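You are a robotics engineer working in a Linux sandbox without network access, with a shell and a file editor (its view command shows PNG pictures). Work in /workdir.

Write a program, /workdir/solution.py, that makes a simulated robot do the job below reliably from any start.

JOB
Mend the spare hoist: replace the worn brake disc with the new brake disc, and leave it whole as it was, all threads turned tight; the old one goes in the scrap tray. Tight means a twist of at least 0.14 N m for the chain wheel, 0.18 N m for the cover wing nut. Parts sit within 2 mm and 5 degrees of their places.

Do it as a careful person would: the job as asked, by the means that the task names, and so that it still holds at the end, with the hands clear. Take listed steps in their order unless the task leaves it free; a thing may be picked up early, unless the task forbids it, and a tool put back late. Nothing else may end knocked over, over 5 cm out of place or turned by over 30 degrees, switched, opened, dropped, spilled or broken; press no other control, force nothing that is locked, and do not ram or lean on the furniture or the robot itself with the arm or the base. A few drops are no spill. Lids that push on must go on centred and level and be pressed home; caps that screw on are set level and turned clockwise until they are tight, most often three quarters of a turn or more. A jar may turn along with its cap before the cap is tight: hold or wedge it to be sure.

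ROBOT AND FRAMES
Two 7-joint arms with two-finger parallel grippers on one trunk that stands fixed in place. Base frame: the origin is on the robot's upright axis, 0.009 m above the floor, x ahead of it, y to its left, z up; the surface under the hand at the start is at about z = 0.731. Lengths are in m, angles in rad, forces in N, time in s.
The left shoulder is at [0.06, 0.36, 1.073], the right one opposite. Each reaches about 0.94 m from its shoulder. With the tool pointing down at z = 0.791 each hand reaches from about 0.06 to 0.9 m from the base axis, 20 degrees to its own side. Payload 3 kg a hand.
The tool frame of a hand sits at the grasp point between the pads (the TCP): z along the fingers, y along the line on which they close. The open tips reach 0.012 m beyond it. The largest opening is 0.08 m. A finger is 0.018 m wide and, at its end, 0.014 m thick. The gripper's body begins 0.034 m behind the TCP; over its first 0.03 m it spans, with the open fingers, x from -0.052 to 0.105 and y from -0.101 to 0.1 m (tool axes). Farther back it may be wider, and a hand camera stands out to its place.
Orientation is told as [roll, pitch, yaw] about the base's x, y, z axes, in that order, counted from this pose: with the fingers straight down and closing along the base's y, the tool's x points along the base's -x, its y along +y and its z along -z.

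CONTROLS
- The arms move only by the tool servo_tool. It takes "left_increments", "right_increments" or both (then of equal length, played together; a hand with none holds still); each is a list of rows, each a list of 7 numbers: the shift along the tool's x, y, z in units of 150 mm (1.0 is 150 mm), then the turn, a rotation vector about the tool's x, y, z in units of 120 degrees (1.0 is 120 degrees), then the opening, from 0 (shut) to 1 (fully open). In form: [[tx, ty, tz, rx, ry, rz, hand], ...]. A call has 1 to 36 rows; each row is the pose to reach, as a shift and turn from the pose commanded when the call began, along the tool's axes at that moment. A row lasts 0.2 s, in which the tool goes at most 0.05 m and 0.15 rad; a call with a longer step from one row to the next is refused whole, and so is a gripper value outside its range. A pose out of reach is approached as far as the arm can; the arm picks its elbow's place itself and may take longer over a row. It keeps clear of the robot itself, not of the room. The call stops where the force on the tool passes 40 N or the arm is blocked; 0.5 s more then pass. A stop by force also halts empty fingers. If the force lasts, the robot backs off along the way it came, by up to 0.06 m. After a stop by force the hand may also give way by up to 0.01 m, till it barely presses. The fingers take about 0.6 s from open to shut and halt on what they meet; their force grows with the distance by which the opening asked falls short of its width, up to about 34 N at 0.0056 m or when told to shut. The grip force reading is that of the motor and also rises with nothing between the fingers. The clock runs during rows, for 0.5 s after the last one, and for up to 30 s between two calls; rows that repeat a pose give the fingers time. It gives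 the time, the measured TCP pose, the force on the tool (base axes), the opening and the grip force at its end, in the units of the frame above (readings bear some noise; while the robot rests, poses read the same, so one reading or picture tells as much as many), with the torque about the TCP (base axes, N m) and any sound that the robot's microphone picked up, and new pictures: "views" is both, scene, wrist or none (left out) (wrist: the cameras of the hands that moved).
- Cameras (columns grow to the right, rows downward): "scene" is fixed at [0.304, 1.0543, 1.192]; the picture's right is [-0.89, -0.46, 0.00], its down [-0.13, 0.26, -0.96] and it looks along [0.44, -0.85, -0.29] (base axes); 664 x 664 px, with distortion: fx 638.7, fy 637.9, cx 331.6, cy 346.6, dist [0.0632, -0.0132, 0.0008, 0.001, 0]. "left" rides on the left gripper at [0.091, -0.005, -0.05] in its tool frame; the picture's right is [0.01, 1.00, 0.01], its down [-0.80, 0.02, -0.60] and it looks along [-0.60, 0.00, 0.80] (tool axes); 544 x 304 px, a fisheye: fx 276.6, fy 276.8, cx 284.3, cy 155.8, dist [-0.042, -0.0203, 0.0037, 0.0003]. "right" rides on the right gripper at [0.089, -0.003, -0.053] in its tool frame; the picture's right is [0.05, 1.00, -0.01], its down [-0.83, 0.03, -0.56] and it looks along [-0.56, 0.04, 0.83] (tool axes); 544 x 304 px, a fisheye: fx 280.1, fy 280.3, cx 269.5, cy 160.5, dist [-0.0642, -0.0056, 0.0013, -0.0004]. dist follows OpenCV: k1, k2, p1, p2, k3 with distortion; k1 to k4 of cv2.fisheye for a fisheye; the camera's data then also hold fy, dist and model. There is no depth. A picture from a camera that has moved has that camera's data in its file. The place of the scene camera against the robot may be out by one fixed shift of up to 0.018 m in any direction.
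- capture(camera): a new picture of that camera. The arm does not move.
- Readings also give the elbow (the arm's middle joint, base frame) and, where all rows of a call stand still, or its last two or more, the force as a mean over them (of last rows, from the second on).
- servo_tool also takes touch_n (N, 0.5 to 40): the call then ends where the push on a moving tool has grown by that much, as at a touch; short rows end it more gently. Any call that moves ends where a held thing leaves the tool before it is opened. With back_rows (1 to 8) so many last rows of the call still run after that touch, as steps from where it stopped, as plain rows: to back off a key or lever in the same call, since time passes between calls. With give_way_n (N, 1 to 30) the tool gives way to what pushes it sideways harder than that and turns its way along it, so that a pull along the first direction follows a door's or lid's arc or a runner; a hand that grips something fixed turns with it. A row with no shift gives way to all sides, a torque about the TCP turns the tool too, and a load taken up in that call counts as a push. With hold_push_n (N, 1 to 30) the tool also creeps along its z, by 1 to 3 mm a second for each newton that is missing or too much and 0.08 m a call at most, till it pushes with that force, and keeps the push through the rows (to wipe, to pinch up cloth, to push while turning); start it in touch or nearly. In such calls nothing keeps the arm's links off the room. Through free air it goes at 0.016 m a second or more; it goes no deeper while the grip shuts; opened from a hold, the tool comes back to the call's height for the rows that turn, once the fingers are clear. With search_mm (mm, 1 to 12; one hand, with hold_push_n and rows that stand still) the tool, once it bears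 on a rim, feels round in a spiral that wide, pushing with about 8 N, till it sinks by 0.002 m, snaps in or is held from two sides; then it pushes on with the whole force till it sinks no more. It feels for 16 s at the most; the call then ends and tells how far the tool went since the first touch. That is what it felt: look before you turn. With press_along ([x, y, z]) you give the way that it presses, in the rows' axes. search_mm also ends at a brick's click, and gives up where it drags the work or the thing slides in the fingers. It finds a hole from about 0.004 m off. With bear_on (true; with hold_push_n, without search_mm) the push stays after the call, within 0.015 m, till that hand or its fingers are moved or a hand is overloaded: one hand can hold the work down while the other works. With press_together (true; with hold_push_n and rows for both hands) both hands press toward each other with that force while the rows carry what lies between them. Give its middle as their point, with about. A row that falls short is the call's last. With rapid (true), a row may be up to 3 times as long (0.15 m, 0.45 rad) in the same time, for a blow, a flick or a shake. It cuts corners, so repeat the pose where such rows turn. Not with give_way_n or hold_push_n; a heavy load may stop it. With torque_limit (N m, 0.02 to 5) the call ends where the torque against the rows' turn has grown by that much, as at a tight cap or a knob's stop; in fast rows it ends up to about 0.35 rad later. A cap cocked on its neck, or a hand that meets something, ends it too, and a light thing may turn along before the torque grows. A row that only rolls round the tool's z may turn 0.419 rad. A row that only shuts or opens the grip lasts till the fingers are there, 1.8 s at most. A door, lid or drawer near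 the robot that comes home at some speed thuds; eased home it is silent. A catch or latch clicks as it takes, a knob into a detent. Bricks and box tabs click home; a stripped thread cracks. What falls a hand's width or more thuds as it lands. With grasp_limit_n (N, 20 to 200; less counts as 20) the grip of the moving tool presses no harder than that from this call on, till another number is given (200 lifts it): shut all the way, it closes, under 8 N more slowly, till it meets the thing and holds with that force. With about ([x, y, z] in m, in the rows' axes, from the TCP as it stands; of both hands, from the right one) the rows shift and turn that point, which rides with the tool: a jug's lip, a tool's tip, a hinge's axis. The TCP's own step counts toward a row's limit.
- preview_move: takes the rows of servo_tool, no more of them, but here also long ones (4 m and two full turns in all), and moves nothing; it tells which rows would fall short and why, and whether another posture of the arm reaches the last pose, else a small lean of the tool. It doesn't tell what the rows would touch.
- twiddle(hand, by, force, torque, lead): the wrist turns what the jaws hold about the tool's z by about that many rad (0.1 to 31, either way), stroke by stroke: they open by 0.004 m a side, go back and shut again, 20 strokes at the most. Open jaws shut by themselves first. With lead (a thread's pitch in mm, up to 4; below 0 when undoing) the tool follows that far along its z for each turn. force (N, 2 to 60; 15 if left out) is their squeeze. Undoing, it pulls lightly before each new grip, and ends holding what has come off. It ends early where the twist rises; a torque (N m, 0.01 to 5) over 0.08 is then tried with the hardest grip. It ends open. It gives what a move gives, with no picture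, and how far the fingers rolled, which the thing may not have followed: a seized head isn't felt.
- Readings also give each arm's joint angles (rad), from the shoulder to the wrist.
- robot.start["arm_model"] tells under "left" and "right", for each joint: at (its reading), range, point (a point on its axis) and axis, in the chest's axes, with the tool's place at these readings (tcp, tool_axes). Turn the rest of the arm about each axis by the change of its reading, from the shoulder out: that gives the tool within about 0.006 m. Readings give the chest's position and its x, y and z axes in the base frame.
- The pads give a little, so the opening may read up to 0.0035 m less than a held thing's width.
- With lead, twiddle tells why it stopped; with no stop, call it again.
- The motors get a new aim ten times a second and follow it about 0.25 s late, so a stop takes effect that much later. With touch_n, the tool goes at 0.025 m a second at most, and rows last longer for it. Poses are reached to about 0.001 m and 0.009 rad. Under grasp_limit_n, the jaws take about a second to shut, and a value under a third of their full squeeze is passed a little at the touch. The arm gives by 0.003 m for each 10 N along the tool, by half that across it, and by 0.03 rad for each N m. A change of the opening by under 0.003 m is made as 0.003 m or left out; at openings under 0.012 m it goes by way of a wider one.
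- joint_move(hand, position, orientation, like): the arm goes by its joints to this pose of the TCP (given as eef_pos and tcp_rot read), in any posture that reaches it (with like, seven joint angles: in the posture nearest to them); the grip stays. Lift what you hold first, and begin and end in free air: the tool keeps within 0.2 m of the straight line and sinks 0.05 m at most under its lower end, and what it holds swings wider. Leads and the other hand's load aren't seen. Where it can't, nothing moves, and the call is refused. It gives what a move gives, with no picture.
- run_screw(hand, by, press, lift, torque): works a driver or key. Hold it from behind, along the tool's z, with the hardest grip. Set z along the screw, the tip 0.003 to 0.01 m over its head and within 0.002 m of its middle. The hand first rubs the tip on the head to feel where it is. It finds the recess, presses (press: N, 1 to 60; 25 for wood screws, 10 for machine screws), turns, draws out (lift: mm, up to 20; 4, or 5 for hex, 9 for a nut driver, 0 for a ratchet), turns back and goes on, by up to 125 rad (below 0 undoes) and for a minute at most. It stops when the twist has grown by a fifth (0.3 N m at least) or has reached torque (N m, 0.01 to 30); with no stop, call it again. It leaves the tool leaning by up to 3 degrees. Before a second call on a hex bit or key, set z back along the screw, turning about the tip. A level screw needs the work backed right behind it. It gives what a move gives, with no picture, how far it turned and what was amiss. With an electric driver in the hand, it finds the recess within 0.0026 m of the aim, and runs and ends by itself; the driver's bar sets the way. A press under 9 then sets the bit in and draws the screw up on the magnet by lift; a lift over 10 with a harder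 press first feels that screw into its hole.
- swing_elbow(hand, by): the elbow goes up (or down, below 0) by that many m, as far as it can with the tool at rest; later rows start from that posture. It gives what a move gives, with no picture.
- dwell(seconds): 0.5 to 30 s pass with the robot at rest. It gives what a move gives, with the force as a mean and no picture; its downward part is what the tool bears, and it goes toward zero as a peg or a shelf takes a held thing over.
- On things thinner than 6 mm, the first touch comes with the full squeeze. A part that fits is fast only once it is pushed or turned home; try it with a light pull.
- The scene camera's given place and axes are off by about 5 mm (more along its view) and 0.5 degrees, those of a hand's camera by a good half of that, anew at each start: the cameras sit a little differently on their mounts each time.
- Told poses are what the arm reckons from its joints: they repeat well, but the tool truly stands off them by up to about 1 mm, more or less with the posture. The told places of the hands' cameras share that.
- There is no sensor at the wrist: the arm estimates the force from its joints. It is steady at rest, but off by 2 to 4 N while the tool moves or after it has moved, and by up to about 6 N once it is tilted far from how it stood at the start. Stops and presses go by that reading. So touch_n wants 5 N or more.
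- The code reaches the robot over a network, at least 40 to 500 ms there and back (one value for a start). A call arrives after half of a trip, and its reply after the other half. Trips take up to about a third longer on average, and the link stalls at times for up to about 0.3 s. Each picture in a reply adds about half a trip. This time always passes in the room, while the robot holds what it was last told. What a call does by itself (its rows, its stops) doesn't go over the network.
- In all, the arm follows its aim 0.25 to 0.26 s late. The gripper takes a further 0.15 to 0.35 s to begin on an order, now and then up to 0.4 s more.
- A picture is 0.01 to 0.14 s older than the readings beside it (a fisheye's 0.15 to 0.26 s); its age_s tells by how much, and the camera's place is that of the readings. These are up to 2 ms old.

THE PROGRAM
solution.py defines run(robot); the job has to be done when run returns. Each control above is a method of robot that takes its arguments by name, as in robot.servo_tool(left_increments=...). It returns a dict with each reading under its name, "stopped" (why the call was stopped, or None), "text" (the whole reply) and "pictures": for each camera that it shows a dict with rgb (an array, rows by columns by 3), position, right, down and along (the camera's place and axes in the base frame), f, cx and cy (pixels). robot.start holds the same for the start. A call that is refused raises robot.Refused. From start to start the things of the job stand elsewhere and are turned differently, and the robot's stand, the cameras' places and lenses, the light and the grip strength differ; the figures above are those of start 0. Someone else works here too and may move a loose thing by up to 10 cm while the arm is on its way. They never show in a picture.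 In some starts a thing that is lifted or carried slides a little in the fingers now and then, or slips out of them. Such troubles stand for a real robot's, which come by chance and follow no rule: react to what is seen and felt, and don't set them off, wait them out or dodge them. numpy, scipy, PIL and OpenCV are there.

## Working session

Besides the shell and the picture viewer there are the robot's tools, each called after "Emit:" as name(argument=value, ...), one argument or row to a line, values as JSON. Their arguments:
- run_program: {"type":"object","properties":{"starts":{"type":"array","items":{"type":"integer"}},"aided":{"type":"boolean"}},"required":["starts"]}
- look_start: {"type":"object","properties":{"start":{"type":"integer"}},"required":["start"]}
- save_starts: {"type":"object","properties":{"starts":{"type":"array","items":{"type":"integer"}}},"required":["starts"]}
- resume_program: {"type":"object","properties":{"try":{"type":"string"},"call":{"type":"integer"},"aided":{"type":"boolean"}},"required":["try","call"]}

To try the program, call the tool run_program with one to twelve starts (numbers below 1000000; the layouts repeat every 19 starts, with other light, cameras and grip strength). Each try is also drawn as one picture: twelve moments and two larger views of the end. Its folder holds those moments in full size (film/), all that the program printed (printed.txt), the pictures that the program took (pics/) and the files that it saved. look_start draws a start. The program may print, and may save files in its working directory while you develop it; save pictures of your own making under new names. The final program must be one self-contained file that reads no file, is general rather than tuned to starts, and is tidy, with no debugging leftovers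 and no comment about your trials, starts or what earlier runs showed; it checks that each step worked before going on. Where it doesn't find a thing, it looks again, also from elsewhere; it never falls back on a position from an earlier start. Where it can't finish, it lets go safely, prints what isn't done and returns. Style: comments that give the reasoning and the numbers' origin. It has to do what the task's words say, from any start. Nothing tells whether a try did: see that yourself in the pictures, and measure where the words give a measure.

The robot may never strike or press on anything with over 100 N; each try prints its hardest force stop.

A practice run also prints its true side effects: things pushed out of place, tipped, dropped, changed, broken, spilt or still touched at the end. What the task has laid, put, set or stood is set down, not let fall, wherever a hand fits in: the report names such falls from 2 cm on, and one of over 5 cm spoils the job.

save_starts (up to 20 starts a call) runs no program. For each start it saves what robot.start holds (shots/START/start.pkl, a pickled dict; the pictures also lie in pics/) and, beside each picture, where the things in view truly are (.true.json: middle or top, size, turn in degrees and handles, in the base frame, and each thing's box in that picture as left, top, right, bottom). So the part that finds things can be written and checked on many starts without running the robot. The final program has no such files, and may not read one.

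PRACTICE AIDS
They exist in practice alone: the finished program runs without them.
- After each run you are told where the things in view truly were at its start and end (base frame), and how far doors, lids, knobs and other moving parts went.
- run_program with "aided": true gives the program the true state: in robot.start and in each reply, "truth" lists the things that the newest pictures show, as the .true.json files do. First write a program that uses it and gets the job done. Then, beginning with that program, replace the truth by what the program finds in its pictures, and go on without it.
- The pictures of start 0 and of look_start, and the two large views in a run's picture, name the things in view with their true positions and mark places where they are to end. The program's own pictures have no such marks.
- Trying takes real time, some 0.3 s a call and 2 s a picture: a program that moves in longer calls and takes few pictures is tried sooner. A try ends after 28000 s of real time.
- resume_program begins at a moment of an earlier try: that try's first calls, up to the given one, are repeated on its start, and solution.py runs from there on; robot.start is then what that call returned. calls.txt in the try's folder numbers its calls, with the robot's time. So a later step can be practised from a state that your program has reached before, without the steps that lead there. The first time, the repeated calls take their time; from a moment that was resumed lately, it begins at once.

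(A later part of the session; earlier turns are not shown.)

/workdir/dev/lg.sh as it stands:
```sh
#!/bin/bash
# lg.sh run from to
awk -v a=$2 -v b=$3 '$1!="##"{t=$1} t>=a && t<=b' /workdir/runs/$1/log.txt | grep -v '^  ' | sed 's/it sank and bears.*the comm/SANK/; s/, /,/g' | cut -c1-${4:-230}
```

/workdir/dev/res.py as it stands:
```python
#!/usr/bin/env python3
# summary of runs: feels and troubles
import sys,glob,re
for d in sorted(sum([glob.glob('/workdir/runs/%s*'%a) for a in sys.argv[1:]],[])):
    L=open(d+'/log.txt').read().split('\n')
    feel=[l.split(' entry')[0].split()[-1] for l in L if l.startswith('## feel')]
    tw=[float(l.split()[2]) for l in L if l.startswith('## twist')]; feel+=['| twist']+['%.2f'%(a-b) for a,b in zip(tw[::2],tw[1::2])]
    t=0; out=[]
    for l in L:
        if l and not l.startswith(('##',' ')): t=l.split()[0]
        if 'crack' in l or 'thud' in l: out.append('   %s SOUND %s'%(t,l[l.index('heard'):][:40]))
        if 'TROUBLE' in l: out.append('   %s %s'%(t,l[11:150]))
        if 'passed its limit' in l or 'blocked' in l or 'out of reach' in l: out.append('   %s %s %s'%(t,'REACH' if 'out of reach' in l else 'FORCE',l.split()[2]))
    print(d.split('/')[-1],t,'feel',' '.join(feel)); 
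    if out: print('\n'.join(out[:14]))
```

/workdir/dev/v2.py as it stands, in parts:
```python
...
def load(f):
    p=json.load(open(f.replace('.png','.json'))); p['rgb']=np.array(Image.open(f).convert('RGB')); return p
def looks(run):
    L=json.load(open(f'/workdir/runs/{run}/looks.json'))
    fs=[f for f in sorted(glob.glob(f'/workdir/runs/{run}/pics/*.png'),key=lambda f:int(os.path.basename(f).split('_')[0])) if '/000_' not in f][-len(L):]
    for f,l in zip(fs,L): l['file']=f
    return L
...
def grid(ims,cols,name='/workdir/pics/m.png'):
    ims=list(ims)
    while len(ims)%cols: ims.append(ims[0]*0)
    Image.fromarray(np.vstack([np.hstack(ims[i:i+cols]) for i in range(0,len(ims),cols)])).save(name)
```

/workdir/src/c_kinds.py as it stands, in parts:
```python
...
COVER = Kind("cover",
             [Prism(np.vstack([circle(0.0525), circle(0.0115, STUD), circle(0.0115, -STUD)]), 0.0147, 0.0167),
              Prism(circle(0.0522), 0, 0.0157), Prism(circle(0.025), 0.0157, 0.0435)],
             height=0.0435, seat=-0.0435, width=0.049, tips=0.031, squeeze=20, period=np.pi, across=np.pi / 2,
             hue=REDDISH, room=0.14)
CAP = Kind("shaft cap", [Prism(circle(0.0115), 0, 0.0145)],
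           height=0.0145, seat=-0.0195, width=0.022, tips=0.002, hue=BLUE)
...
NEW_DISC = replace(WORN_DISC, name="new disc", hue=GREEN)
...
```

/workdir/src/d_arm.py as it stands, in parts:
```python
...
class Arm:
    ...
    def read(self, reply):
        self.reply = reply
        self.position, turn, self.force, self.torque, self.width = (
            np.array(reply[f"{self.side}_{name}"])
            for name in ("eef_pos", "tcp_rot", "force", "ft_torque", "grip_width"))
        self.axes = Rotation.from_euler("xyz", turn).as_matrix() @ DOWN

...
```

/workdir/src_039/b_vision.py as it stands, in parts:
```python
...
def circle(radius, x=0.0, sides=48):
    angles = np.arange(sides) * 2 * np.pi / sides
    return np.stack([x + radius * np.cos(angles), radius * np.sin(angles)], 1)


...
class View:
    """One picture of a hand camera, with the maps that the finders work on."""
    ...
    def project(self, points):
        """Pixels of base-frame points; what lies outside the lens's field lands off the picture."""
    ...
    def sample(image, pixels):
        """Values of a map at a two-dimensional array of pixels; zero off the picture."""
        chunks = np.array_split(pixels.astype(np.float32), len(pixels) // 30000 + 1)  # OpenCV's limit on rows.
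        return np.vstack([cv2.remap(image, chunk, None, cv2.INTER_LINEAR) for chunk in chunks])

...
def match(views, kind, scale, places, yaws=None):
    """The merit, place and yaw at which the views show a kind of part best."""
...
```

Emit:
run_program(
  starts=[149,150,151,152,153,154,155,156,157,158,159,160],
)

```text
start 149: the program ran to its end; ended at 1155 s after 587 calls; force stops 0; side effects: none; picture: runs/045_start149/film.png
truly, at the start (base frame, m): bronze backing ring middle [0.657, 0.061, 0.821], turned -86.0 degrees; ratchet middle [0.657, 0.061, 0.828], turned -86.0 degrees; new brake disc middle [0.501, 0.25, 0.755], turned 105.0 degrees; hoist cover middle [0.657, 0.061, 0.869], turned -86.0 degrees; chain wheel middle [0.657, 0.061, 0.855], turned -86.0 degrees; cover wing nut middle [0.653, 0.122, 0.874], turned 49.0 degrees; cover wing nut middle [0.66, 0.0, 0.872], turned -86.0 degrees; worn brake disc middle [0.657, 0.061, 0.835], turned -86.0 degrees; hoist scrap top [0.753, -0.321, 0.739], turned -85.0 degrees; disc rest middle [0.501, 0.254, 0.744], turned -83.0 degrees
truly, at the end (base frame, m): bronze backing ring middle [0.657, 0.061, 0.821], turned -86.0 degrees; ratchet middle [0.657, 0.061, 0.828], turned -86.0 degrees; new brake disc middle [0.501, 0.25, 0.755], turned 105.0 degrees; hoist cover middle [0.657, 0.061, 0.869], turned -86.0 degrees; chain wheel middle [0.657, 0.061, 0.855], turned -86.0 degrees; cover wing nut middle [0.653, 0.122, 0.874], turned 49.0 degrees; cover wing nut middle [0.66, 0.0, 0.872], turned -86.0 degrees; worn brake disc middle [0.657, 0.061, 0.835], turned -86.0 degrees; hoist scrap top [0.753, -0.321, 0.739], turned -85.0 degrees; disc rest middle [0.501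, 0.254, 0.744], turned -83.0 degrees
Looking again, as the new disc is not to be seen.
Looking again, as the new disc is not to be seen.
Looking again, as the new disc is not to be seen.
Looking again, as the new disc is not to be seen.
Stopped: the things for the job were not all found. Not done: the whole job.

start 150: the program ran to its end; ended at 1599 s after 695 calls; force stops 0; side effects: none; picture: runs/045_start150/film.png
truly, at the start (base frame, m): bronze backing ring middle [0.724, -0.003, 0.83], turned -97.0 degrees; ratchet middle [0.724, -0.003, 0.837], turned -97.0 degrees; new brake disc middle [0.725, 0.228, 0.759], turned -88.0 degrees; hoist cover middle [0.724, -0.003, 0.879], turned -97.0 degrees; chain wheel middle [0.724, -0.003, 0.864], turned -97.0 degrees; cover wing nut middle [0.732, 0.06, 0.885], turned 165.0 degrees; cover wing nut middle [0.716, -0.067, 0.883], turned -97.0 degrees; worn brake disc middle [0.724, -0.003, 0.844], turned -97.0 degrees; hoist scrap top [0.806, -0.294, 0.744], turned -98.0 degrees
truly, at the end (base frame, m): bronze backing ring middle [0.724, -0.003, 0.83], turned -97.0 degrees; ratchet middle [0.724, -0.003, 0.837], turned -97.0 degrees; new brake disc middle [0.724, -0.003, 0.844], turned -112.0 degrees; hoist cover middle [0.725, -0.003, 0.879], turned -97.0 degrees; chain wheel middle [0.724, -0.003, 0.864], turned 71.0 degrees; cover wing nut middle [0.732, 0.06, 0.883], turned -89.0 degrees; cover wing nut middle [0.716, -0.067, 0.883], turned -142.0 degrees; worn brake disc middle [0.808, -0.295, 0.747], turned -115.0 degrees; hoist scrap top [0.806, -0.294, 0.744], turned -98.0 degrees
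Trouble with the chain wheel: it slipped out of the right hand.
The hoist is mended.

start 151: the program ran to its end; ended at 1506 s after 689 calls; force stops 0; side effects: none; picture: runs/045_start151/film.png
truly, at the start (base frame, m): bronze backing ring middle [0.663, 0.099, 0.836], turned -85.0 degrees; ratchet middle [0.663, 0.099, 0.843], turned -85.0 degrees; new brake disc middle [0.63, 0.339, 0.767], turned -105.0 degrees; hoist cover middle [0.663, 0.099, 0.886], turned -85.0 degrees; chain wheel middle [0.663, 0.099, 0.871], turned -85.0 degrees; cover wing nut middle [0.658, 0.162, 0.892], turned -71.0 degrees; cover wing nut middle [0.668, 0.035, 0.89], turned 133.0 degrees; worn brake disc middle [0.663, 0.099, 0.851], turned -85.0 degrees; hoist scrap top [0.798, -0.158, 0.751], turned -91.0 degrees; disc rest middle [0.627, 0.34, 0.756], turned -124.0 degrees; hoist leaflet middle [0.81, 0.473, 0.878], turned -75.0 degrees
truly, at the end (base frame, m): bronze backing ring middle [0.663, 0.099, 0.836], turned -85.0 degrees; ratchet middle [0.663, 0.099, 0.843], turned -85.0 degrees; new brake disc middle [0.663, 0.098, 0.851], turned -129.0 degrees; hoist cover middle [0.664, 0.099, 0.886], turned -86.0 degrees; chain wheel middle [0.663, 0.099, 0.871], turned -81.0 degrees; cover wing nut middle [0.658, 0.162, 0.889], turned -68.0 degrees; cover wing nut middle [0.668, 0.035, 0.889], turned -82.0 degrees; worn brake disc middle [0.799, -0.156, 0.753], turned -105.0 degrees; hoist scrap top [0.798, -0.158, 0.751], turned -91.0 degrees; disc rest middle [0.627, 0.34, 0.756], turned -124.0 degrees
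The hoist is mended.

start 152: the program ran to its end; ended at 1580 s after 685 calls; force stops 0; side effects: none; picture: runs/045_start152/film.png
truly, at the start (base frame, m): bronze backing ring middle [0.732, 0.133, 0.819], turned -85.0 degrees; ratchet middle [0.732, 0.133, 0.826], turned -85.0 degrees; new brake disc middle [0.721, 0.385, 0.75], turned 64.0 degrees; hoist cover middle [0.732, 0.133, 0.868], turned -85.0 degrees; chain wheel middle [0.732, 0.133, 0.853], turned -85.0 degrees; cover wing nut middle [0.726, 0.195, 0.873], turned 176.0 degrees; cover wing nut middle [0.738, 0.071, 0.872], turned -91.0 degrees; hoist scrap top [0.646, -0.1, 0.735], turned -69.0 degrees; scrap tray middle [0.646, -0.1, 0.745], turned -69.0 degrees
truly, at the end (base frame, m): bronze backing ring middle [0.732, 0.133, 0.819], turned -85.0 degrees; ratchet middle [0.732, 0.132, 0.826], turned -85.0 degrees; new brake disc middle [0.732, 0.132, 0.833], turned 35.0 degrees; hoist cover middle [0.732, 0.133, 0.868], turned -85.0 degrees; chain wheel middle [0.732, 0.133, 0.853], turned 69.0 degrees; cover wing nut middle [0.726, 0.195, 0.871], turned 34.0 degrees; cover wing nut middle [0.738, 0.071, 0.871], turned 28.0 degrees; worn brake disc middle [0.646, -0.1, 0.738], turned -96.0 degrees; hoist scrap top [0.646, -0.1, 0.735], turned -69.0 degrees
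The hoist is mended.

start 153: the program ran to its end; ended at 1577 s after 695 calls; force stops 0; side effects: none; picture: runs/045_start153/film.png
truly, at the start (base frame, m): bronze backing ring middle [0.733, 0.042, 0.828], turned -93.0 degrees; ratchet middle [0.733, 0.042, 0.835], turned -93.0 degrees; new brake disc middle [0.584, 0.237, 0.762], turned -125.0 degrees; hoist cover middle [0.733, 0.042, 0.876], turned -93.0 degrees; chain wheel middle [0.733, 0.042, 0.861], turned -93.0 degrees; cover wing nut middle [0.736, 0.103, 0.881], turned 163.0 degrees; cover wing nut middle [0.729, -0.019, 0.879], turned -93.0 degrees; worn brake disc middle [0.733, 0.042, 0.842], turned -93.0 degrees; hoist scrap top [0.671, -0.317, 0.745], turned -48.0 degrees; disc rest middle [0.584, 0.237, 0.75], turned -123.0 degrees; scrap tray middle [0.671, -0.317, 0.755], turned -48.0 degrees
truly, at the end (base frame, m): bronze backing ring middle [0.733, 0.042, 0.828], turned -93.0 degrees; ratchet middle [0.732, 0.042, 0.835], turned -93.0 degrees; new brake disc middle [0.733, 0.042, 0.842], turned -139.0 degrees; hoist cover middle [0.733, 0.042, 0.876], turned -93.0 degrees; chain wheel middle [0.733, 0.042, 0.861], turned 68.0 degrees; cover wing nut middle [0.736, 0.103, 0.879], turned -56.0 degrees; cover wing nut middle [0.729, -0.019, 0.879], turned -127.0 degrees; worn brake disc middle [0.667, -0.31, 0.748], turned -115.0 degrees; hoist scrap top [0.671, -0.317, 0.745], turned -48.0 degrees
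The hoist is mended.

start 154: the program ran to its end; ended at 5528 s after 1994 calls; force stops 0; side effects: none; picture: runs/045_start154/film.png
truly, at the start (base frame, m): bronze backing ring middle [0.704, 0.059, 0.82], turned -89.0 degrees; ratchet middle [0.704, 0.059, 0.827], turned -89.0 degrees; new brake disc middle [0.734, 0.224, 0.752], turned -74.0 degrees; hoist cover middle [0.704, 0.059, 0.869], turned -89.0 degrees; chain wheel middle [0.704, 0.059, 0.854], turned -89.0 degrees; cover wing nut middle [0.703, 0.121, 0.873], turned -95.0 degrees; cover wing nut middle [0.705, -0.003, 0.873], turned -41.0 degrees; worn brake disc middle [0.704, 0.059, 0.834], turned -89.0 degrees; hoist scrap top [0.594, -0.226, 0.737], turned -107.0 degrees; scrap tray middle [0.594, -0.226, 0.748], turned -107.0 degrees; disc rest middle [0.731, 0.224, 0.741], turned -72.0 degrees
truly, at the end (base frame, m): bronze backing ring middle [0.704, 0.059, 0.82], turned -88.0 degrees; ratchet middle [0.704, 0.059, 0.827], turned -88.0 degrees; new brake disc middle [0.704, 0.059, 0.834], turned 1.0 degrees; hoist cover middle [0.704, 0.06, 0.869], turned -89.0 degrees; chain wheel middle [0.704, 0.059, 0.854], turned -62.0 degrees; cover wing nut middle [0.535, 0.001, 0.741], turned 63.0 degrees; cover wing nut middle [0.424, -0.011, 0.742], turned -76.0 degrees; worn brake disc middle [0.595, -0.224, 0.74], turned -105.0 degrees; hoist scrap top [0.594, -0.226, 0.737], turned -107.0 degrees
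Trouble with the wing nut: it slipped out of the right hand.
Trouble with the wing nut: it slipped out of the left hand.
Trouble with the wing nut: the wing nut is not to be seen.
Trouble with the wing nut: the wing nut is not to be seen.
Trouble with the wing nut: the wing nut is not to be seen.
Trouble with the wing nut: the wing nut is not to be seen.
Trouble with the wing nut: the wing nut is not to be seen.
Trouble with the wing nut: the wing nut is not to be seen.
Trouble with the wing nut: the wing nut is not to be seen.
Trouble with the wing nut: the wing nut is not to be seen.
Trouble with the wing nut: the wing nut is not to be seen.
Trouble with the wing nut: the wing nut is not to be seen.
Trouble with the wing nut: the wing nut is not to be seen.
Stopped: every try with the wing nut failed. Not done: screw on the wing nut, screw on the wing nut.

start 155: the program ran to its end; ended at 1582 s after 663 calls; force stops 0; side effects: none; picture: runs/045_start155/film.png
truly, at the start (base frame, m): bronze backing ring middle [0.727, -0.095, 0.829], turned -94.0 degrees; ratchet middle [0.727, -0.095, 0.836], turned -94.0 degrees; new brake disc middle [0.703, 0.089, 0.761], turned 80.0 degrees; hoist cover middle [0.727, -0.095, 0.877], turned -94.0 degrees; chain wheel middle [0.727, -0.095, 0.863], turned -94.0 degrees; cover wing nut middle [0.731, -0.034, 0.883], turned 132.0 degrees; cover wing nut middle [0.722, -0.157, 0.881], turned -94.0 degrees; hoist scrap top [0.85, -0.327, 0.747], turned -98.0 degrees; disc rest middle [0.703, 0.089, 0.751], turned -100.0 degrees
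truly, at the end (base frame, m): bronze backing ring middle [0.727, -0.095, 0.829], turned -94.0 degrees; ratchet middle [0.727, -0.095, 0.836], turned -94.0 degrees; new brake disc middle [0.727, -0.095, 0.843], turned 86.0 degrees; hoist cover middle [0.727, -0.095, 0.877], turned -95.0 degrees; chain wheel middle [0.727, -0.095, 0.863], turned 79.0 degrees; cover wing nut middle [0.731, -0.034, 0.881], turned -135.0 degrees; cover wing nut middle [0.722, -0.157, 0.881], turned -145.0 degrees; worn brake disc middle [0.85, -0.326, 0.749], turned -118.0 degrees; hoist scrap top [0.85, -0.327, 0.747], turned -98.0 degrees
The hoist is mended.

start 156: the program ran to its end; ended at 1775 s after 720 calls; force stops 0; side effects: none; picture: runs/045_start156/film.png
truly, at the start (base frame, m): bronze backing ring middle [0.761, 0.042, 0.827], turned -83.0 degrees; ratchet middle [0.761, 0.042, 0.834], turned -83.0 degrees; new brake disc middle [0.618, 0.25, 0.76], turned 134.0 degrees; hoist cover middle [0.761, 0.042, 0.875], turned -83.0 degrees; chain wheel middle [0.761, 0.042, 0.861], turned -83.0 degrees; cover wing nut middle [0.754, 0.104, 0.879], turned -83.0 degrees; cover wing nut middle [0.768, -0.02, 0.88], turned 26.0 degrees; worn brake disc middle [0.761, 0.042, 0.841], turned -83.0 degrees; hoist scrap top [0.698, -0.167, 0.743], turned -127.0 degrees; disc rest middle [0.619, 0.255, 0.748], turned -60.0 degrees; scrap tray middle [0.698, -0.167, 0.753], turned -127.0 degrees
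truly, at the end (base frame, m): bronze backing ring middle [0.761, 0.042, 0.827], turned -83.0 degrees; ratchet middle [0.761, 0.042, 0.834], turned -83.0 degrees; new brake disc middle [0.761, 0.042, 0.841], turned 120.0 degrees; hoist cover middle [0.761, 0.042, 0.875], turned -84.0 degrees; chain wheel middle [0.761, 0.042, 0.861], turned -75.0 degrees; cover wing nut middle [0.754, 0.104, 0.879], turned -18.0 degrees; cover wing nut middle [0.768, -0.02, 0.879], turned -74.0 degrees; worn brake disc middle [0.7, -0.166, 0.746], turned -103.0 degrees; hoist scrap top [0.698, -0.167, 0.743], turned -127.0 degrees
The hoist is mended.

start 157: the program ran to its end; ended at 1783 s after 705 calls; force stops 0; side effects: none; picture: runs/045_start157/film.png
truly, at the start (base frame, m): bronze backing ring middle [0.747, -0.075, 0.829], turned -96.0 degrees; ratchet middle [0.747, -0.075, 0.836], turned -96.0 degrees; new brake disc middle [0.848, 0.182, 0.76], turned 49.0 degrees; hoist cover middle [0.747, -0.075, 0.877], turned -96.0 degrees; chain wheel middle [0.747, -0.075, 0.862], turned -96.0 degrees; cover wing nut middle [0.753, -0.013, 0.88], turned -96.0 degrees; cover wing nut middle [0.74, -0.136, 0.88], turned -96.0 degrees; hoist scrap top [0.795, -0.31, 0.746], turned -94.0 degrees; disc rest middle [0.849, 0.18, 0.75], turned -106.0 degrees
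truly, at the end (base frame, m): bronze backing ring middle [0.747, -0.075, 0.829], turned -96.0 degrees; ratchet middle [0.747, -0.075, 0.836], turned -96.0 degrees; new brake disc middle [0.747, -0.075, 0.843], turned 27.0 degrees; hoist cover middle [0.747, -0.074, 0.877], turned -97.0 degrees; chain wheel middle [0.747, -0.075, 0.862], turned 25.0 degrees; cover wing nut middle [0.753, -0.013, 0.88], turned -49.0 degrees; cover wing nut middle [0.74, -0.136, 0.88], turned -77.0 degrees; worn brake disc middle [0.796, -0.309, 0.749], turned -130.0 degrees; hoist scrap top [0.796, -0.31, 0.746], turned -94.0 degrees
The hoist is mended.

start 158: the program ran to its end; ended at 1689 s after 621 calls; force stops 0; side effects: none; picture: runs/045_start158/film.png
truly, at the start (base frame, m): bronze backing ring middle [0.707, -0.065, 0.825], turned -95.0 degrees; ratchet middle [0.707, -0.065, 0.833], turned -95.0 degrees; new brake disc middle [0.604, 0.172, 0.753], turned 56.0 degrees; hoist cover middle [0.707, -0.065, 0.877], turned -95.0 degrees; chain wheel middle [0.707, -0.065, 0.861], turned -95.0 degrees; cover wing nut middle [0.712, 0.001, 0.882], turned -75.0 degrees; cover wing nut middle [0.701, -0.131, 0.88], turned -95.0 degrees; hoist scrap top [0.68, -0.358, 0.736], turned -73.0 degrees; disc rest middle [0.604, 0.172, 0.741], turned -127.0 degrees; scrap tray middle [0.68, -0.358, 0.746], turned -73.0 degrees
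truly, at the end (base frame, m): bronze backing ring middle [0.707, -0.065, 0.825], turned -95.0 degrees; ratchet middle [0.707, -0.065, 0.833], turned -95.0 degrees; new brake disc middle [0.707, -0.065, 0.84], turned 39.0 degrees; hoist cover middle [0.708, -0.065, 0.877], turned -95.0 degrees; chain wheel middle [0.707, -0.065, 0.861], turned 42.0 degrees; cover wing nut middle [0.712, 0.001, 0.88], turned -52.0 degrees; cover wing nut middle [0.701, -0.131, 0.88], turned -61.0 degrees; worn brake disc middle [0.681, -0.358, 0.739], turned -119.0 degrees; hoist scrap top [0.68, -0.358, 0.736], turned -73.0 degrees
The hoist is mended.

start 159: the program ran to its end; ended at 1742 s after 710 calls; force stops 0; side effects: none; picture: runs/045_start159/film.png
truly, at the start (base frame, m): bronze backing ring middle [0.655, 0.084, 0.829], turned -92.0 degrees; ratchet middle [0.655, 0.084, 0.836], turned -92.0 degrees; new brake disc middle [0.529, 0.291, 0.761], turned 62.0 degrees; hoist cover middle [0.655, 0.084, 0.877], turned -92.0 degrees; chain wheel middle [0.655, 0.084, 0.863], turned -92.0 degrees; cover wing nut middle [0.657, 0.146, 0.881], turned 58.0 degrees; cover wing nut middle [0.653, 0.022, 0.881], turned 139.0 degrees; worn brake disc middle [0.655, 0.084, 0.843], turned -92.0 degrees; hoist scrap top [0.674, -0.287, 0.745], turned -101.0 degrees; disc rest middle [0.532, 0.287, 0.75], turned -103.0 degrees; scrap tray middle [0.674, -0.287, 0.755], turned -101.0 degrees
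truly, at the end (base frame, m): bronze backing ring middle [0.655, 0.084, 0.829], turned -92.0 degrees; ratchet middle [0.655, 0.084, 0.836], turned -92.0 degrees; new brake disc middle [0.656, 0.084, 0.843], turned 38.0 degrees; hoist cover middle [0.656, 0.084, 0.877], turned -92.0 degrees; chain wheel middle [0.655, 0.084, 0.863], turned 8.0 degrees; cover wing nut middle [0.657, 0.146, 0.881], turned -29.0 degrees; cover wing nut middle [0.653, 0.022, 0.881], turned -37.0 degrees; worn brake disc middle [0.675, -0.286, 0.748], turned -113.0 degrees; hoist scrap top [0.674, -0.287, 0.745], turned -101.0 degrees; disc rest middle [0.531, 0.29, 0.75], turned -103.0 degrees
Trouble with the cover: it slipped out of the left hand.
The hoist is mended.

start 160: the program ran to its end; ended at 1685 s after 710 calls; force stops 0; side effects: none; picture: runs/045_start160/film.png
truly, at the start (base frame, m): bronze backing ring middle [0.704, 0.124, 0.821], turned -88.0 degrees; ratchet middle [0.704, 0.124, 0.828], turned -88.0 degrees; new brake disc middle [0.543, 0.299, 0.753], turned 75.0 degrees; hoist cover middle [0.704, 0.124, 0.869], turned -88.0 degrees; chain wheel middle [0.704, 0.124, 0.855], turned -88.0 degrees; cover wing nut middle [0.702, 0.186, 0.873], turned -88.0 degrees; cover wing nut middle [0.706, 0.062, 0.873], turned -88.0 degrees; worn brake disc middle [0.704, 0.124, 0.835], turned -88.0 degrees; hoist scrap top [0.588, -0.172, 0.737], turned -87.0 degrees; scrap tray middle [0.588, -0.172, 0.746], turned -87.0 degrees; disc rest middle [0.542, 0.298, 0.742], turned -85.0 degrees
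truly, at the end (base frame, m): bronze backing ring middle [0.704, 0.124, 0.821], turned -88.0 degrees; ratchet middle [0.704, 0.124, 0.828], turned -88.0 degrees; new brake disc middle [0.704, 0.123, 0.835], turned 54.0 degrees; hoist cover middle [0.704, 0.124, 0.869], turned -89.0 degrees; chain wheel middle [0.704, 0.124, 0.855], turned 47.0 degrees; cover wing nut middle [0.702, 0.186, 0.873], turned -87.0 degrees; cover wing nut middle [0.706, 0.062, 0.873], turned -98.0 degrees; worn brake disc middle [0.589, -0.171, 0.74], turned -101.0 degrees; hoist scrap top [0.588, -0.172, 0.737], turned -87.0 degrees; disc rest middle [0.542, 0.298, 0.742], turned -85.0 degrees
Trouble with the cover: it slipped out of the left hand.
The hoist is mended.
```

```bash
cd /workdir && grep -E "^## (match new|TROUBLE|survey|fit new)" runs/045_start149/log.txt | head -30 | cut -c1-150; python3 - <<'E'
exec(open('/workdir/dev/v2.py').read())
L=looks('045_start149')
for i,l in enumerate(L[:24]): print(i,l['tag'][-30:],l['side'],end='; ')
ims=[cv2.resize(load(L[i]['file'])['rgb'],None,fx=1.3,fy=1.3) for i in (0,1,16,17)]
grid(ims,2)
E
```

```text
## match new disc 1 0.3998 [0.497, 0.273, 0.727] 0.0
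## match new disc 1 0.5565 [0.5, 0.249, 0.727] 0.0
## match new disc 1 0.0 [0.0, 0.0, 0.0] 0.0
## match new disc 3 0.4929 [0.502, 0.249, 0.7516] 0.0
## match new disc 1 0.0 [0.0, 0.0, 0.0] 0.0
## match new disc 3 0.0 [0.0, 0.0, 0.0] 0.0
## match new disc 3 0.2741 [0.504, 0.249, 0.7516] 0.0
## match new disc 1 0.0 [0.0, 0.0, 0.0] 0.0
## match new disc 3 0.0 [0.0, 0.0, 0.0] 0.0
## match new disc 3 0.5175 [0.502, 0.249, 0.7516] 0.0
## match new disc 1 0.0883 [0.499, 0.251, 0.7516] 0.0
## match new disc 3 0.0 [0.0, 0.0, 0.0] 0.0
## match new disc 3 0.5138 [0.502, 0.251, 0.7516] 0.0
## match new disc 1 0.138 [0.501, 0.253, 0.7516] 0.0
## match new disc 3 0.0 [0.0, 0.0, 0.0] 0.0
## TROUBLE survey/list_parts/locate the new disc is not to be seen
## match new disc 1 0.0 [0.0, 0.0, 0.0] 0.0
## match new disc 1 0.3878 [0.5, 0.249, 0.737] 0.0
## match new disc 1 0.0 [0.0, 0.0, 0.0] 0.0
## match new disc 3 0.4939 [0.502, 0.249, 0.7516] 0.0
## match new disc 1 0.0 [0.0, 0.0, 0.0] 0.0
## match new disc 3 0.0 [0.0, 0.0, 0.0] 0.0
## match new disc 3 0.2424 [0.504, 0.249, 0.7516] 0.0
## match new disc 1 0.0 [0.0, 0.0, 0.0] 0.0
## match new disc 3 0.0 [0.0, 0.0, 0.0] 0.0
## match new disc 3 0.511 [0.502, 0.249, 0.7516] 0.0
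## match new disc 1 0.0 [0.0, 0.0, 0.0] 0.0
## match new disc 3 0.0 [0.0, 0.0, 0.0] 0.0
## match new disc 3 0.4893 [0.504, 0.251, 0.7516] 0.0
## match new disc 1 0.0 [0.0, 0.0, 0.0] 0.0
0 survey/overview right; 1 survey/overview left; 2 survey/list_parts/view_hoist right; 3 survey/list_parts/view_hoist right; 4 survey/list_parts/view_hoist right; 5 survey/list_parts/view_hoist right; 6 survey/list_parts/view_hoist right; 7 survey/list_parts/view_hoist right; 8 survey/list_parts/view_hoist right; 9 survey/list_parts/view_hoist left; 10 survey/list_parts/view_hoist left; 11 survey/list_parts/view_hoist left; 12 survey/list_parts/view_hoist left; 13 survey/list_parts/view_hoist left; 14 survey/list_parts/view_hoist left; 15 survey/list_parts/view_hoist left; 16 /locate/<genexpr>/look_closely left; 17 e/<genexpr>/guesses/look_round left; 18 e/<genexpr>/guesses/look_round left; 19 e/<genexpr>/guesses/look_round left; 20 /locate/<genexpr>/look_closely left; 21 e/<genexpr>/guesses/look_round left; 22 e/<genexpr>/guesses/look_round left; 23 e/<genexpr>/guesses/look_round left; 
```

View /workdir/pics/m.png

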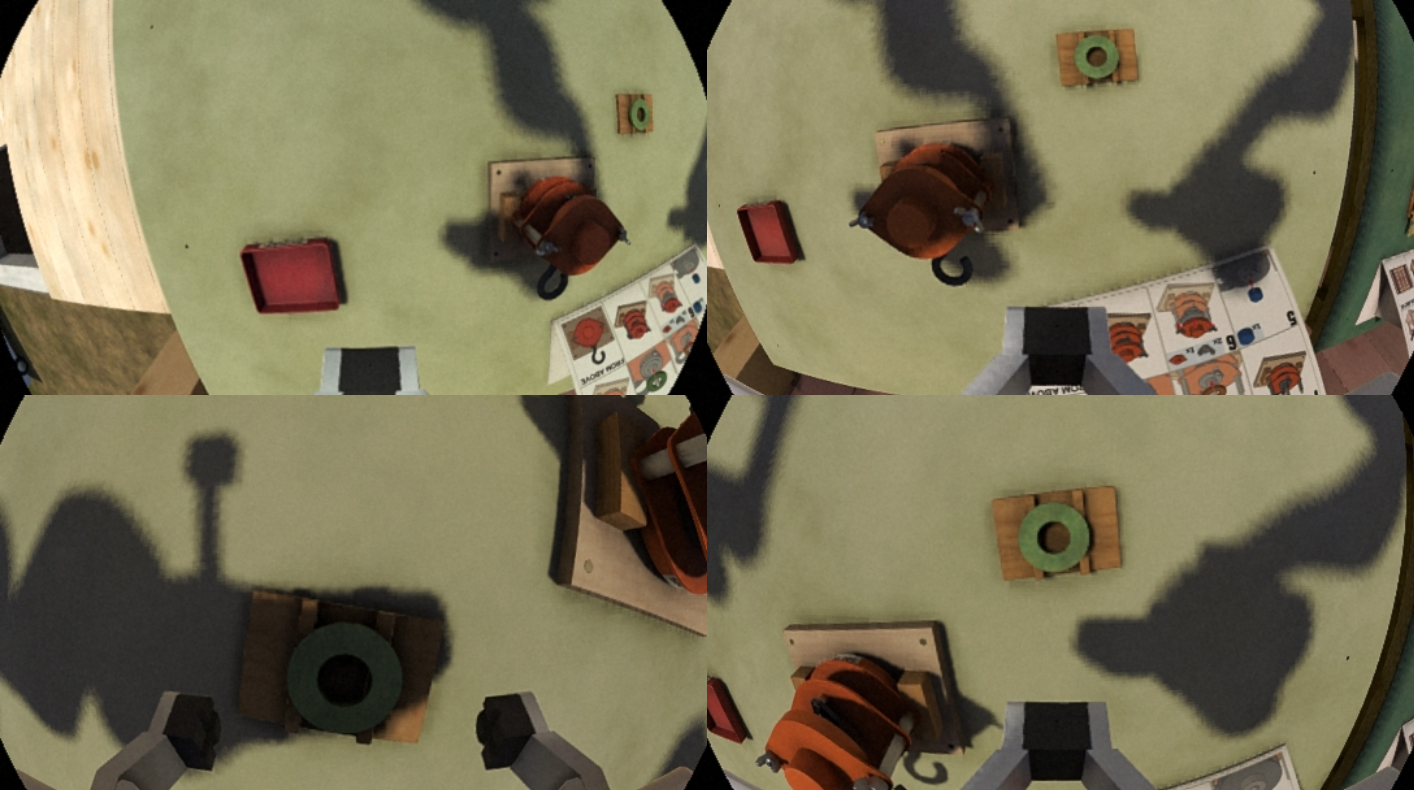

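```bash
cd /workdir && cat dev/recs.py; cat > dev/hues.py <<'E'
exec(open('/workdir/dev/v2.py').read())
import re,ast
K={k.name:k for k in (COVER,CAP,NEW_DISC)}
rows=[]
for d in sorted(glob.glob('/workdir/runs/0[34]*')):
    run=d.split('/')[-1]
    if not os.path.exists(d+'/looks.json') or run[:3] in('030','031','044','040','041','042','043'): continue
    try: L=looks(run)
    except Exception as e: continue
    cur=None; n=0
    for l in open(d+'/log.txt'):
        if l.startswith('## look'): cur=int(l.split()[2])
        m=re.match(r'## match (.*?) 1 (\S+) (\[.*?\])',l)
        if m and m[1] in K and float(m[2])>0.05 and 'file' in L[cur] and ('locate' in L[cur]['tag']):
            k=K[m[1]]; p=np.array(eval(m[3])); v=View(load(L[cur]['file']),np.array(L[cur]['mount']))
            s=v.log@np.float32(k.hue)
            spots=p+np.c_[circle(0.37*k.width,sides=8),np.full(8,k.height)]
            px=v.project(spots[None])
            val=np.sort(v.sample(s,px).ravel())[3]
            rgb=np.median(v.sample(v.picture['rgb'],px)[0],0); med=np.median(v.picture['rgb'][:,60:-60].reshape(-1,3),0)
            rows.append((run,k.name,cur,val,np.median(s[:,60:-60]),rgb,med,float(m[2])))
pickle.dump(rows,open('/workdir/dev/hues.pkl','wb'))
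for name in K:
    r=[x for x in rows if x[1]==name]; a=np.array([x[3:5] for x in r])
    q=[0,2,10,50,90,98,100]
    print(name,len(r),'abs',np.percentile(a[:,0],q),'\n  med',np.percentile(a[:,1],q),'\n  rel',np.percentile(a[:,0]-a[:,1],q))
    for x in sorted(r,key=lambda x:x[3]-x[4])[:6]: print('    ',x[0],x[2],'%.2f %.2f'%x[3:5],x[5],x[6],x[7])
E
python3 dev/hues.py
```

```text
exec(open('/workdir/dev/v2.py').read())
import re
def recs():
    out=[]
    for d in sorted(glob.glob('/workdir/runs/040_*')):
        run=d.split('/')[-1]; J=json.load(open(d+'/rec.json')); L=looks(run)
        # true nut places as they stood at each look (the line after the look carries the truth of its picture)
        cur=[np.array(p) for p in J['parts'][:2]]; at={}; k=-1; first=J['rec'][0]['ks'][0]
        for l in open(d+'/log.txt'):
            if l.startswith('## look'): k=int(l.split()[2])
            elif k>=first-1:
                for m in re.finditer(r"\('nut', (\S+), (\S+), (\S+),",l):
                    p=np.array([float(x) for x in m.groups()]); i=np.argmin([apart(p,c) for c in cur])
                    if apart(p,cur[i])>0.004: cur[i]=np.r_[p[:2],J['table']]
            if l.startswith('## look'): at[k]=list(cur)
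        for n,r in enumerate(J['rec']):
            i=n//4
            out.append(dict(run=run,kind=r['kind'],views=[View(load(L[k]['file']),np.array(L[k]['mount'])) for k in r['ks']],about=np.array(r['about']),nut=at[r['ks'][-1]][i],nut0=at[r['ks'][0]][i],twin=at[r['ks'][-1]][1-i],scale=J['scale'],table=J['table'],dome=np.array(J['dome']),rest=np.array(J['parts'][-1]),tray=np.array(J['tray'])))
    return out
cover 151 abs [1.61 1.77 2.04 2.4  2.85 3.11 3.18] 
  med [-0.19 -0.18 -0.03  0.31  0.55  0.66  0.77] 
  rel [1.59 1.68 1.73 2.13 2.63 2.75 2.83]
     039_start147 20 1.61 0.01 [53.5 31.  18. ] [90. 78. 62.] 0.5014
     039_start147 28 1.63 0.01 [56.5 33.5 19.5] [102.  85.  67.] 0.5141
     038_start9 25 1.93 0.25 [58.5 30.  14. ] [110.  89.  64.] 0.2945
     038_start9 22 1.92 0.24 [56.5 29.  13. ] [119.  91.  79.] 0.2195
     045_start150 20 2.28 0.59 [44.  17.5  6. ] [207. 172. 149.] 0.5985
     035_start7 20 2.08 0.40 [46.  21.5 11.5] [193. 168. 150.] 0.4974
shaft cap 145 abs [0.95 1.13 1.23 1.62 2.13 2.28 2.3 ] 
  med [-0.91 -0.83 -0.63 -0.39 -0.13  0.21  0.24] 
  rel [1.63 1.65 1.74 1.97 2.47 2.78 2.85]
     034_start115 19 1.33 -0.30 [14.5 22.5 39. ] [45. 42. 38.] 0.4342
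     034_start115 26 1.30 -0.34 [16. 23. 40.] [108.  97.  84.] 0.3806
     036_start136 21 1.30 -0.35 [13. 21. 35.] [48. 44. 39.] 0.4519
     035_start7 22 1.26 -0.38 [33.  52.5 85. ] [50. 43. 40.] 0.5153
     035_start7 21 1.26 -0.39 [28.5 43.5 68.5] [178. 148. 127.] 0.3773
     045_start156 20 1.15 -0.52 [26.  34.5 53.5] [199. 182. 142.] 0.4607
new disc 130 abs [1.49 1.79 2.2  2.69 3.81 4.27 4.61] 
  med [-0.41 -0.32 -0.13  0.61  1.18  1.47  1.56] 
  rel [0.9  1.15 1.49 2.14 3.1  3.43 3.65]
     045_start149 32 2.37 1.47 [30. 37. 28.] [148. 142. 101.] 0.138
     045_start149 28 2.42 1.47 [32.5 39.  29.5] [150. 144. 103.] 0.0883
     039_start146 25 1.49 0.39 [217. 187. 123.] [158. 147. 101.] 0.0667
     039_start143 16 2.05 0.86 [33.  34.  19.5] [120.  94.  66.] 0.6359
     039_start137 16 2.25 1.02 [36.5 40.  28.5] [253. 241. 191.] 0.6674
     032_start16 23 2.33 0.99 [24.5 27.  17. ] [140. 122.  87.] 0.5565
```

```bash
cd /workdir && python3 dev/res.py 045 | grep -v "not to be seen" | cut -c1-150; t=$(python3 dev/res.py 045_start154 | grep "left hand" | head -1 | awk '{print $1}'); dev/lg.sh 045_start154 $((t-8)) $((t+150)) 250 | grep -E "^## |thud|look_closely/look|look_round/look" | cut -d' ' -f1-9 | sed 's/F=.*//' | cut -c1-140 | head -70
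```

```text
045_start149 1155 feel | twist
   1153 survey the things for the job were not all found
045_start150 1599 feel -0.2 -0.0 -0.3 -0.3 1.0 -0.2 0.0 -0.6 -0.4 | twist 0.21 0.62 0.52 0.62 0.55
   677 put_aside/take_up/take_stop it slipped out of the right hand
045_start151 1506 feel 0.1 1.4 -0.1 0.0 1.1 -0.1 0.0 -0.2 -0.2 | twist 0.01 0.01 0.59 0.38 0.64 0.54 0.67
045_start152 1580 feel 0.5 0.5 -0.0 -0.1 1.0 -0.1 -0.1 -0.3 -0.3 | twist 0.61 0.63 0.73
045_start153 1576 feel 0.1 1.1 0.0 -0.0 1.4 0.0 0.2 -0.1 -0.4 | twist 0.03 0.03 0.50 0.52 0.83 0.24 0.59
045_start154 5528 feel 0.9 -0.5 0.0 -0.3 1.0 0.1 0.1 | twist 0.84
   431 SOUND heard: thud'] 
   431 put_aside/set_down/travel/take_stop it slipped out of the right hand
   1188 SOUND heard: thud'] 
   1188 start_thread/slip_on/travel/take_stop it slipped out of the left hand
045_start155 1582 feel 0.1 -0.8 -0.5 -0.2 1.2 0.0 0.1 -0.3 -0.6 | twist 0.17 0.69 0.39 0.84 0.25 0.55 0.71
045_start156 1774 feel 0.5 0.8 -0.2 -0.6 1.3 -0.1 0.0 -0.3 0.5 | twist -0.00 0.04 0.32 0.50 0.47 0.64 0.44 0.65
045_start157 1783 feel 0.2 -0.2 0.4 -0.1 1.2 0.1 0.0 -0.1 -0.3 | twist 0.01 0.59 0.38 0.57 0.55
045_start158 1689 feel -0.0 1.7 0.1 0.3 1.2 -0.1 0.1 -0.1 -0.2 | twist 0.50 0.55 0.57
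045_start159 1742 feel -0.9 0.7 -0.1 -0.0 1.3 -0.0 0.1 -0.0 -0.4 | twist 0.50 0.36 0.61 0.58
   1170 lay_on/take_up/take_stop it slipped out of the left hand
045_start160 1685 feel -0.3 -0.2 -0.1 0.2 1.1 -0.1 0.1 -0.2 -0.2 | twist 0.20 0.22 0.59 0.34 0.65 0.34 0.79
   556 SOUND heard: thud'] 
   556 put_aside/set_down/travel/take_stop it slipped out of the left hand
1188 L screw_on/start_thread/slip_on/travel p=[0.5652,-0.0038,0.9492] r=[-0.002,0.005,0.094] 
## TROUBLE start_thread/slip_on/travel/take_stop it slipped out of the left
1213 L locate/<genexpr>/look_closely/look p=[0.5647,-0.0039,0.8092] r=[0.002,0.003,0.096] 
## look 31
## match wing nut 1 0.1422 [0.5396,-0.0028,0.7336] 3.12
1225 L locate/<genexpr>/look_closely/look p=[0.5645,-0.0036,0.8091] r=[-0.002,0.002,0.693] 
## look 32
## match wing nut 2 0.117 [0.5396,-0.0028,0.7336] 0.13
1238 L locate/<genexpr>/look_closely/look p=[0.5644,-0.0039,0.8094] r=[0.002,0.0,-0.408] 
## look 33
## match wing nut 3 0.0732 [0.5436,0.0012,0.7336] 0.91
1245 L <genexpr>/guesses/look_round/look p=[0.5849,-0.0039,0.9503] r=[0.0,0.248,0.0] 
## look 34
1250 L <genexpr>/guesses/look_round/look p=[0.5099,0.0394,0.9491] r=[0.0,0.248,0.0] 
## look 35
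1255 L <genexpr>/guesses/look_round/look p=[0.5099,-0.0469,0.9498] r=[0.0,0.248,0.0] 
## look 36
## match wing nut 3 0.1114 [0.5726,-0.1578,0.7336] 0.65
1272 L locate/<genexpr>/look_closely/look p=[0.5721,-0.1581,0.8094] r=[0.0,0.004,0.651] 
## look 37
## match wing nut 1 0.0989 [0.5886,-0.1568,0.7336] 2.34
## match wing nut 3 0.1102 [0.5306,-0.0058,0.7336] 0.26
1290 L locate/<genexpr>/look_closely/look p=[0.5306,-0.0059,0.8091] r=[-0.004,0.0,0.26] 
## look 38
## match wing nut 1 0.147 [0.5386,-0.0028,0.7336] 2.6
1302 L locate/<genexpr>/look_closely/look p=[0.5312,-0.0057,0.8098] r=[0.0,0.0,0.857] 
## look 39
## match wing nut 2 0.1102 [0.5386,-0.0028,0.7336] 2.6
1315 L locate/<genexpr>/look_closely/look p=[0.5304,-0.0052,0.8093] r=[0.003,-0.002,-0.338] 
## look 40
## match wing nut 3 0.0934 [0.5266,-0.0068,0.7336] 0.91
1322 L <genexpr>/guesses/look_round/look p=[0.4848,-0.0041,0.9499] r=[0.002,0.25,-0.002] 
## look 41
1327 L <genexpr>/guesses/look_round/look p=[0.4095,0.0396,0.9497] r=[0.002,0.25,-0.002] 
## look 42
1332 L <genexpr>/guesses/look_round/look p=[0.4101,-0.0468,0.9499] r=[0.0,0.251,0.003] 
## look 43
## match wing nut 3 0.1408 [0.3926,-0.0738,0.7336] 0.39
```

```bash
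cd /workdir && python3 - <<'E'
exec(open('/workdir/dev/v2.py').read())
L=looks('045_start154')
ims=[]
for i in (31,32,33,38,39,40,34,35,36):
    v=View(load(L[i]['file']),np.array(L[i]['mount']))
    c=v.project(np.array([[0.535,0.001,0.741]]))[0]
    im=cv2.getRectSubPix(v.picture['rgb'],(110,90),(float(c[0]),float(c[1])))
    ims.append(cv2.resize((255*(im/255.)**0.7).astype(np.uint8),None,fx=3.5,fy=3.5,interpolation=cv2.INTER_CUBIC))
grid(ims,3)
E
```

```text
(no output)
```

View /workdir/pics/m.png

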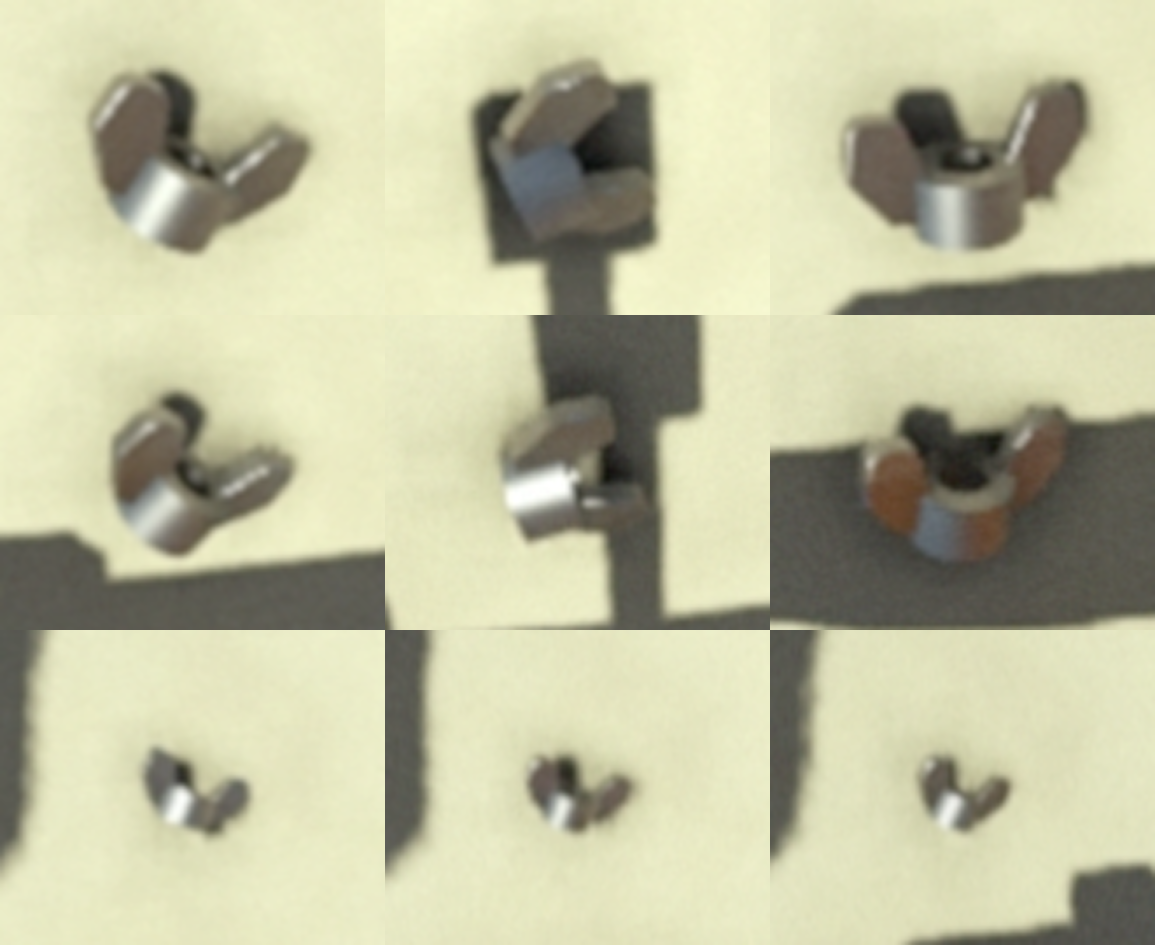

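```bash
cd /workdir && cat > dev/tab.py <<'E'
exec(open('/workdir/dev/v2.py').read())
ims=[]
for s in list(range(149,161))+list(range(142,149)):
    run=glob.glob('/workdir/runs/0[34][59]_start%d'%s)[0].split('/')[-1]
    L=looks(run); out=None
    ys,xs=np.meshgrid(np.arange(0.8,-0.8,-0.005),np.arange(1.0,0.1,-0.005))
    pts=np.dstack([xs,ys,0*xs+0.74])
    for l in L[:2]:
        v=View(load(l['file']),np.zeros(6)); im=View.sample(v.picture['rgb'],v.project(pts))
        m=(ys>0) if l['side']=='left' else (ys<=0)
        out=im*m[...,None] if out is None else out+im*m[...,None]
    out=out.astype(np.uint8).copy()
    for y in (0.36,-0.36): cv2.circle(out,(int((0.8-y)/0.005),int((1-0.38)/0.005)),3,(0,255,255),-1)
    cv2.putText(out,str(s%19),(2,12),0,0.45,(255,255,0))
    ims.append(out)
grid(ims,4)
E
python3 dev/tab.py
```

```text
(no output)
```

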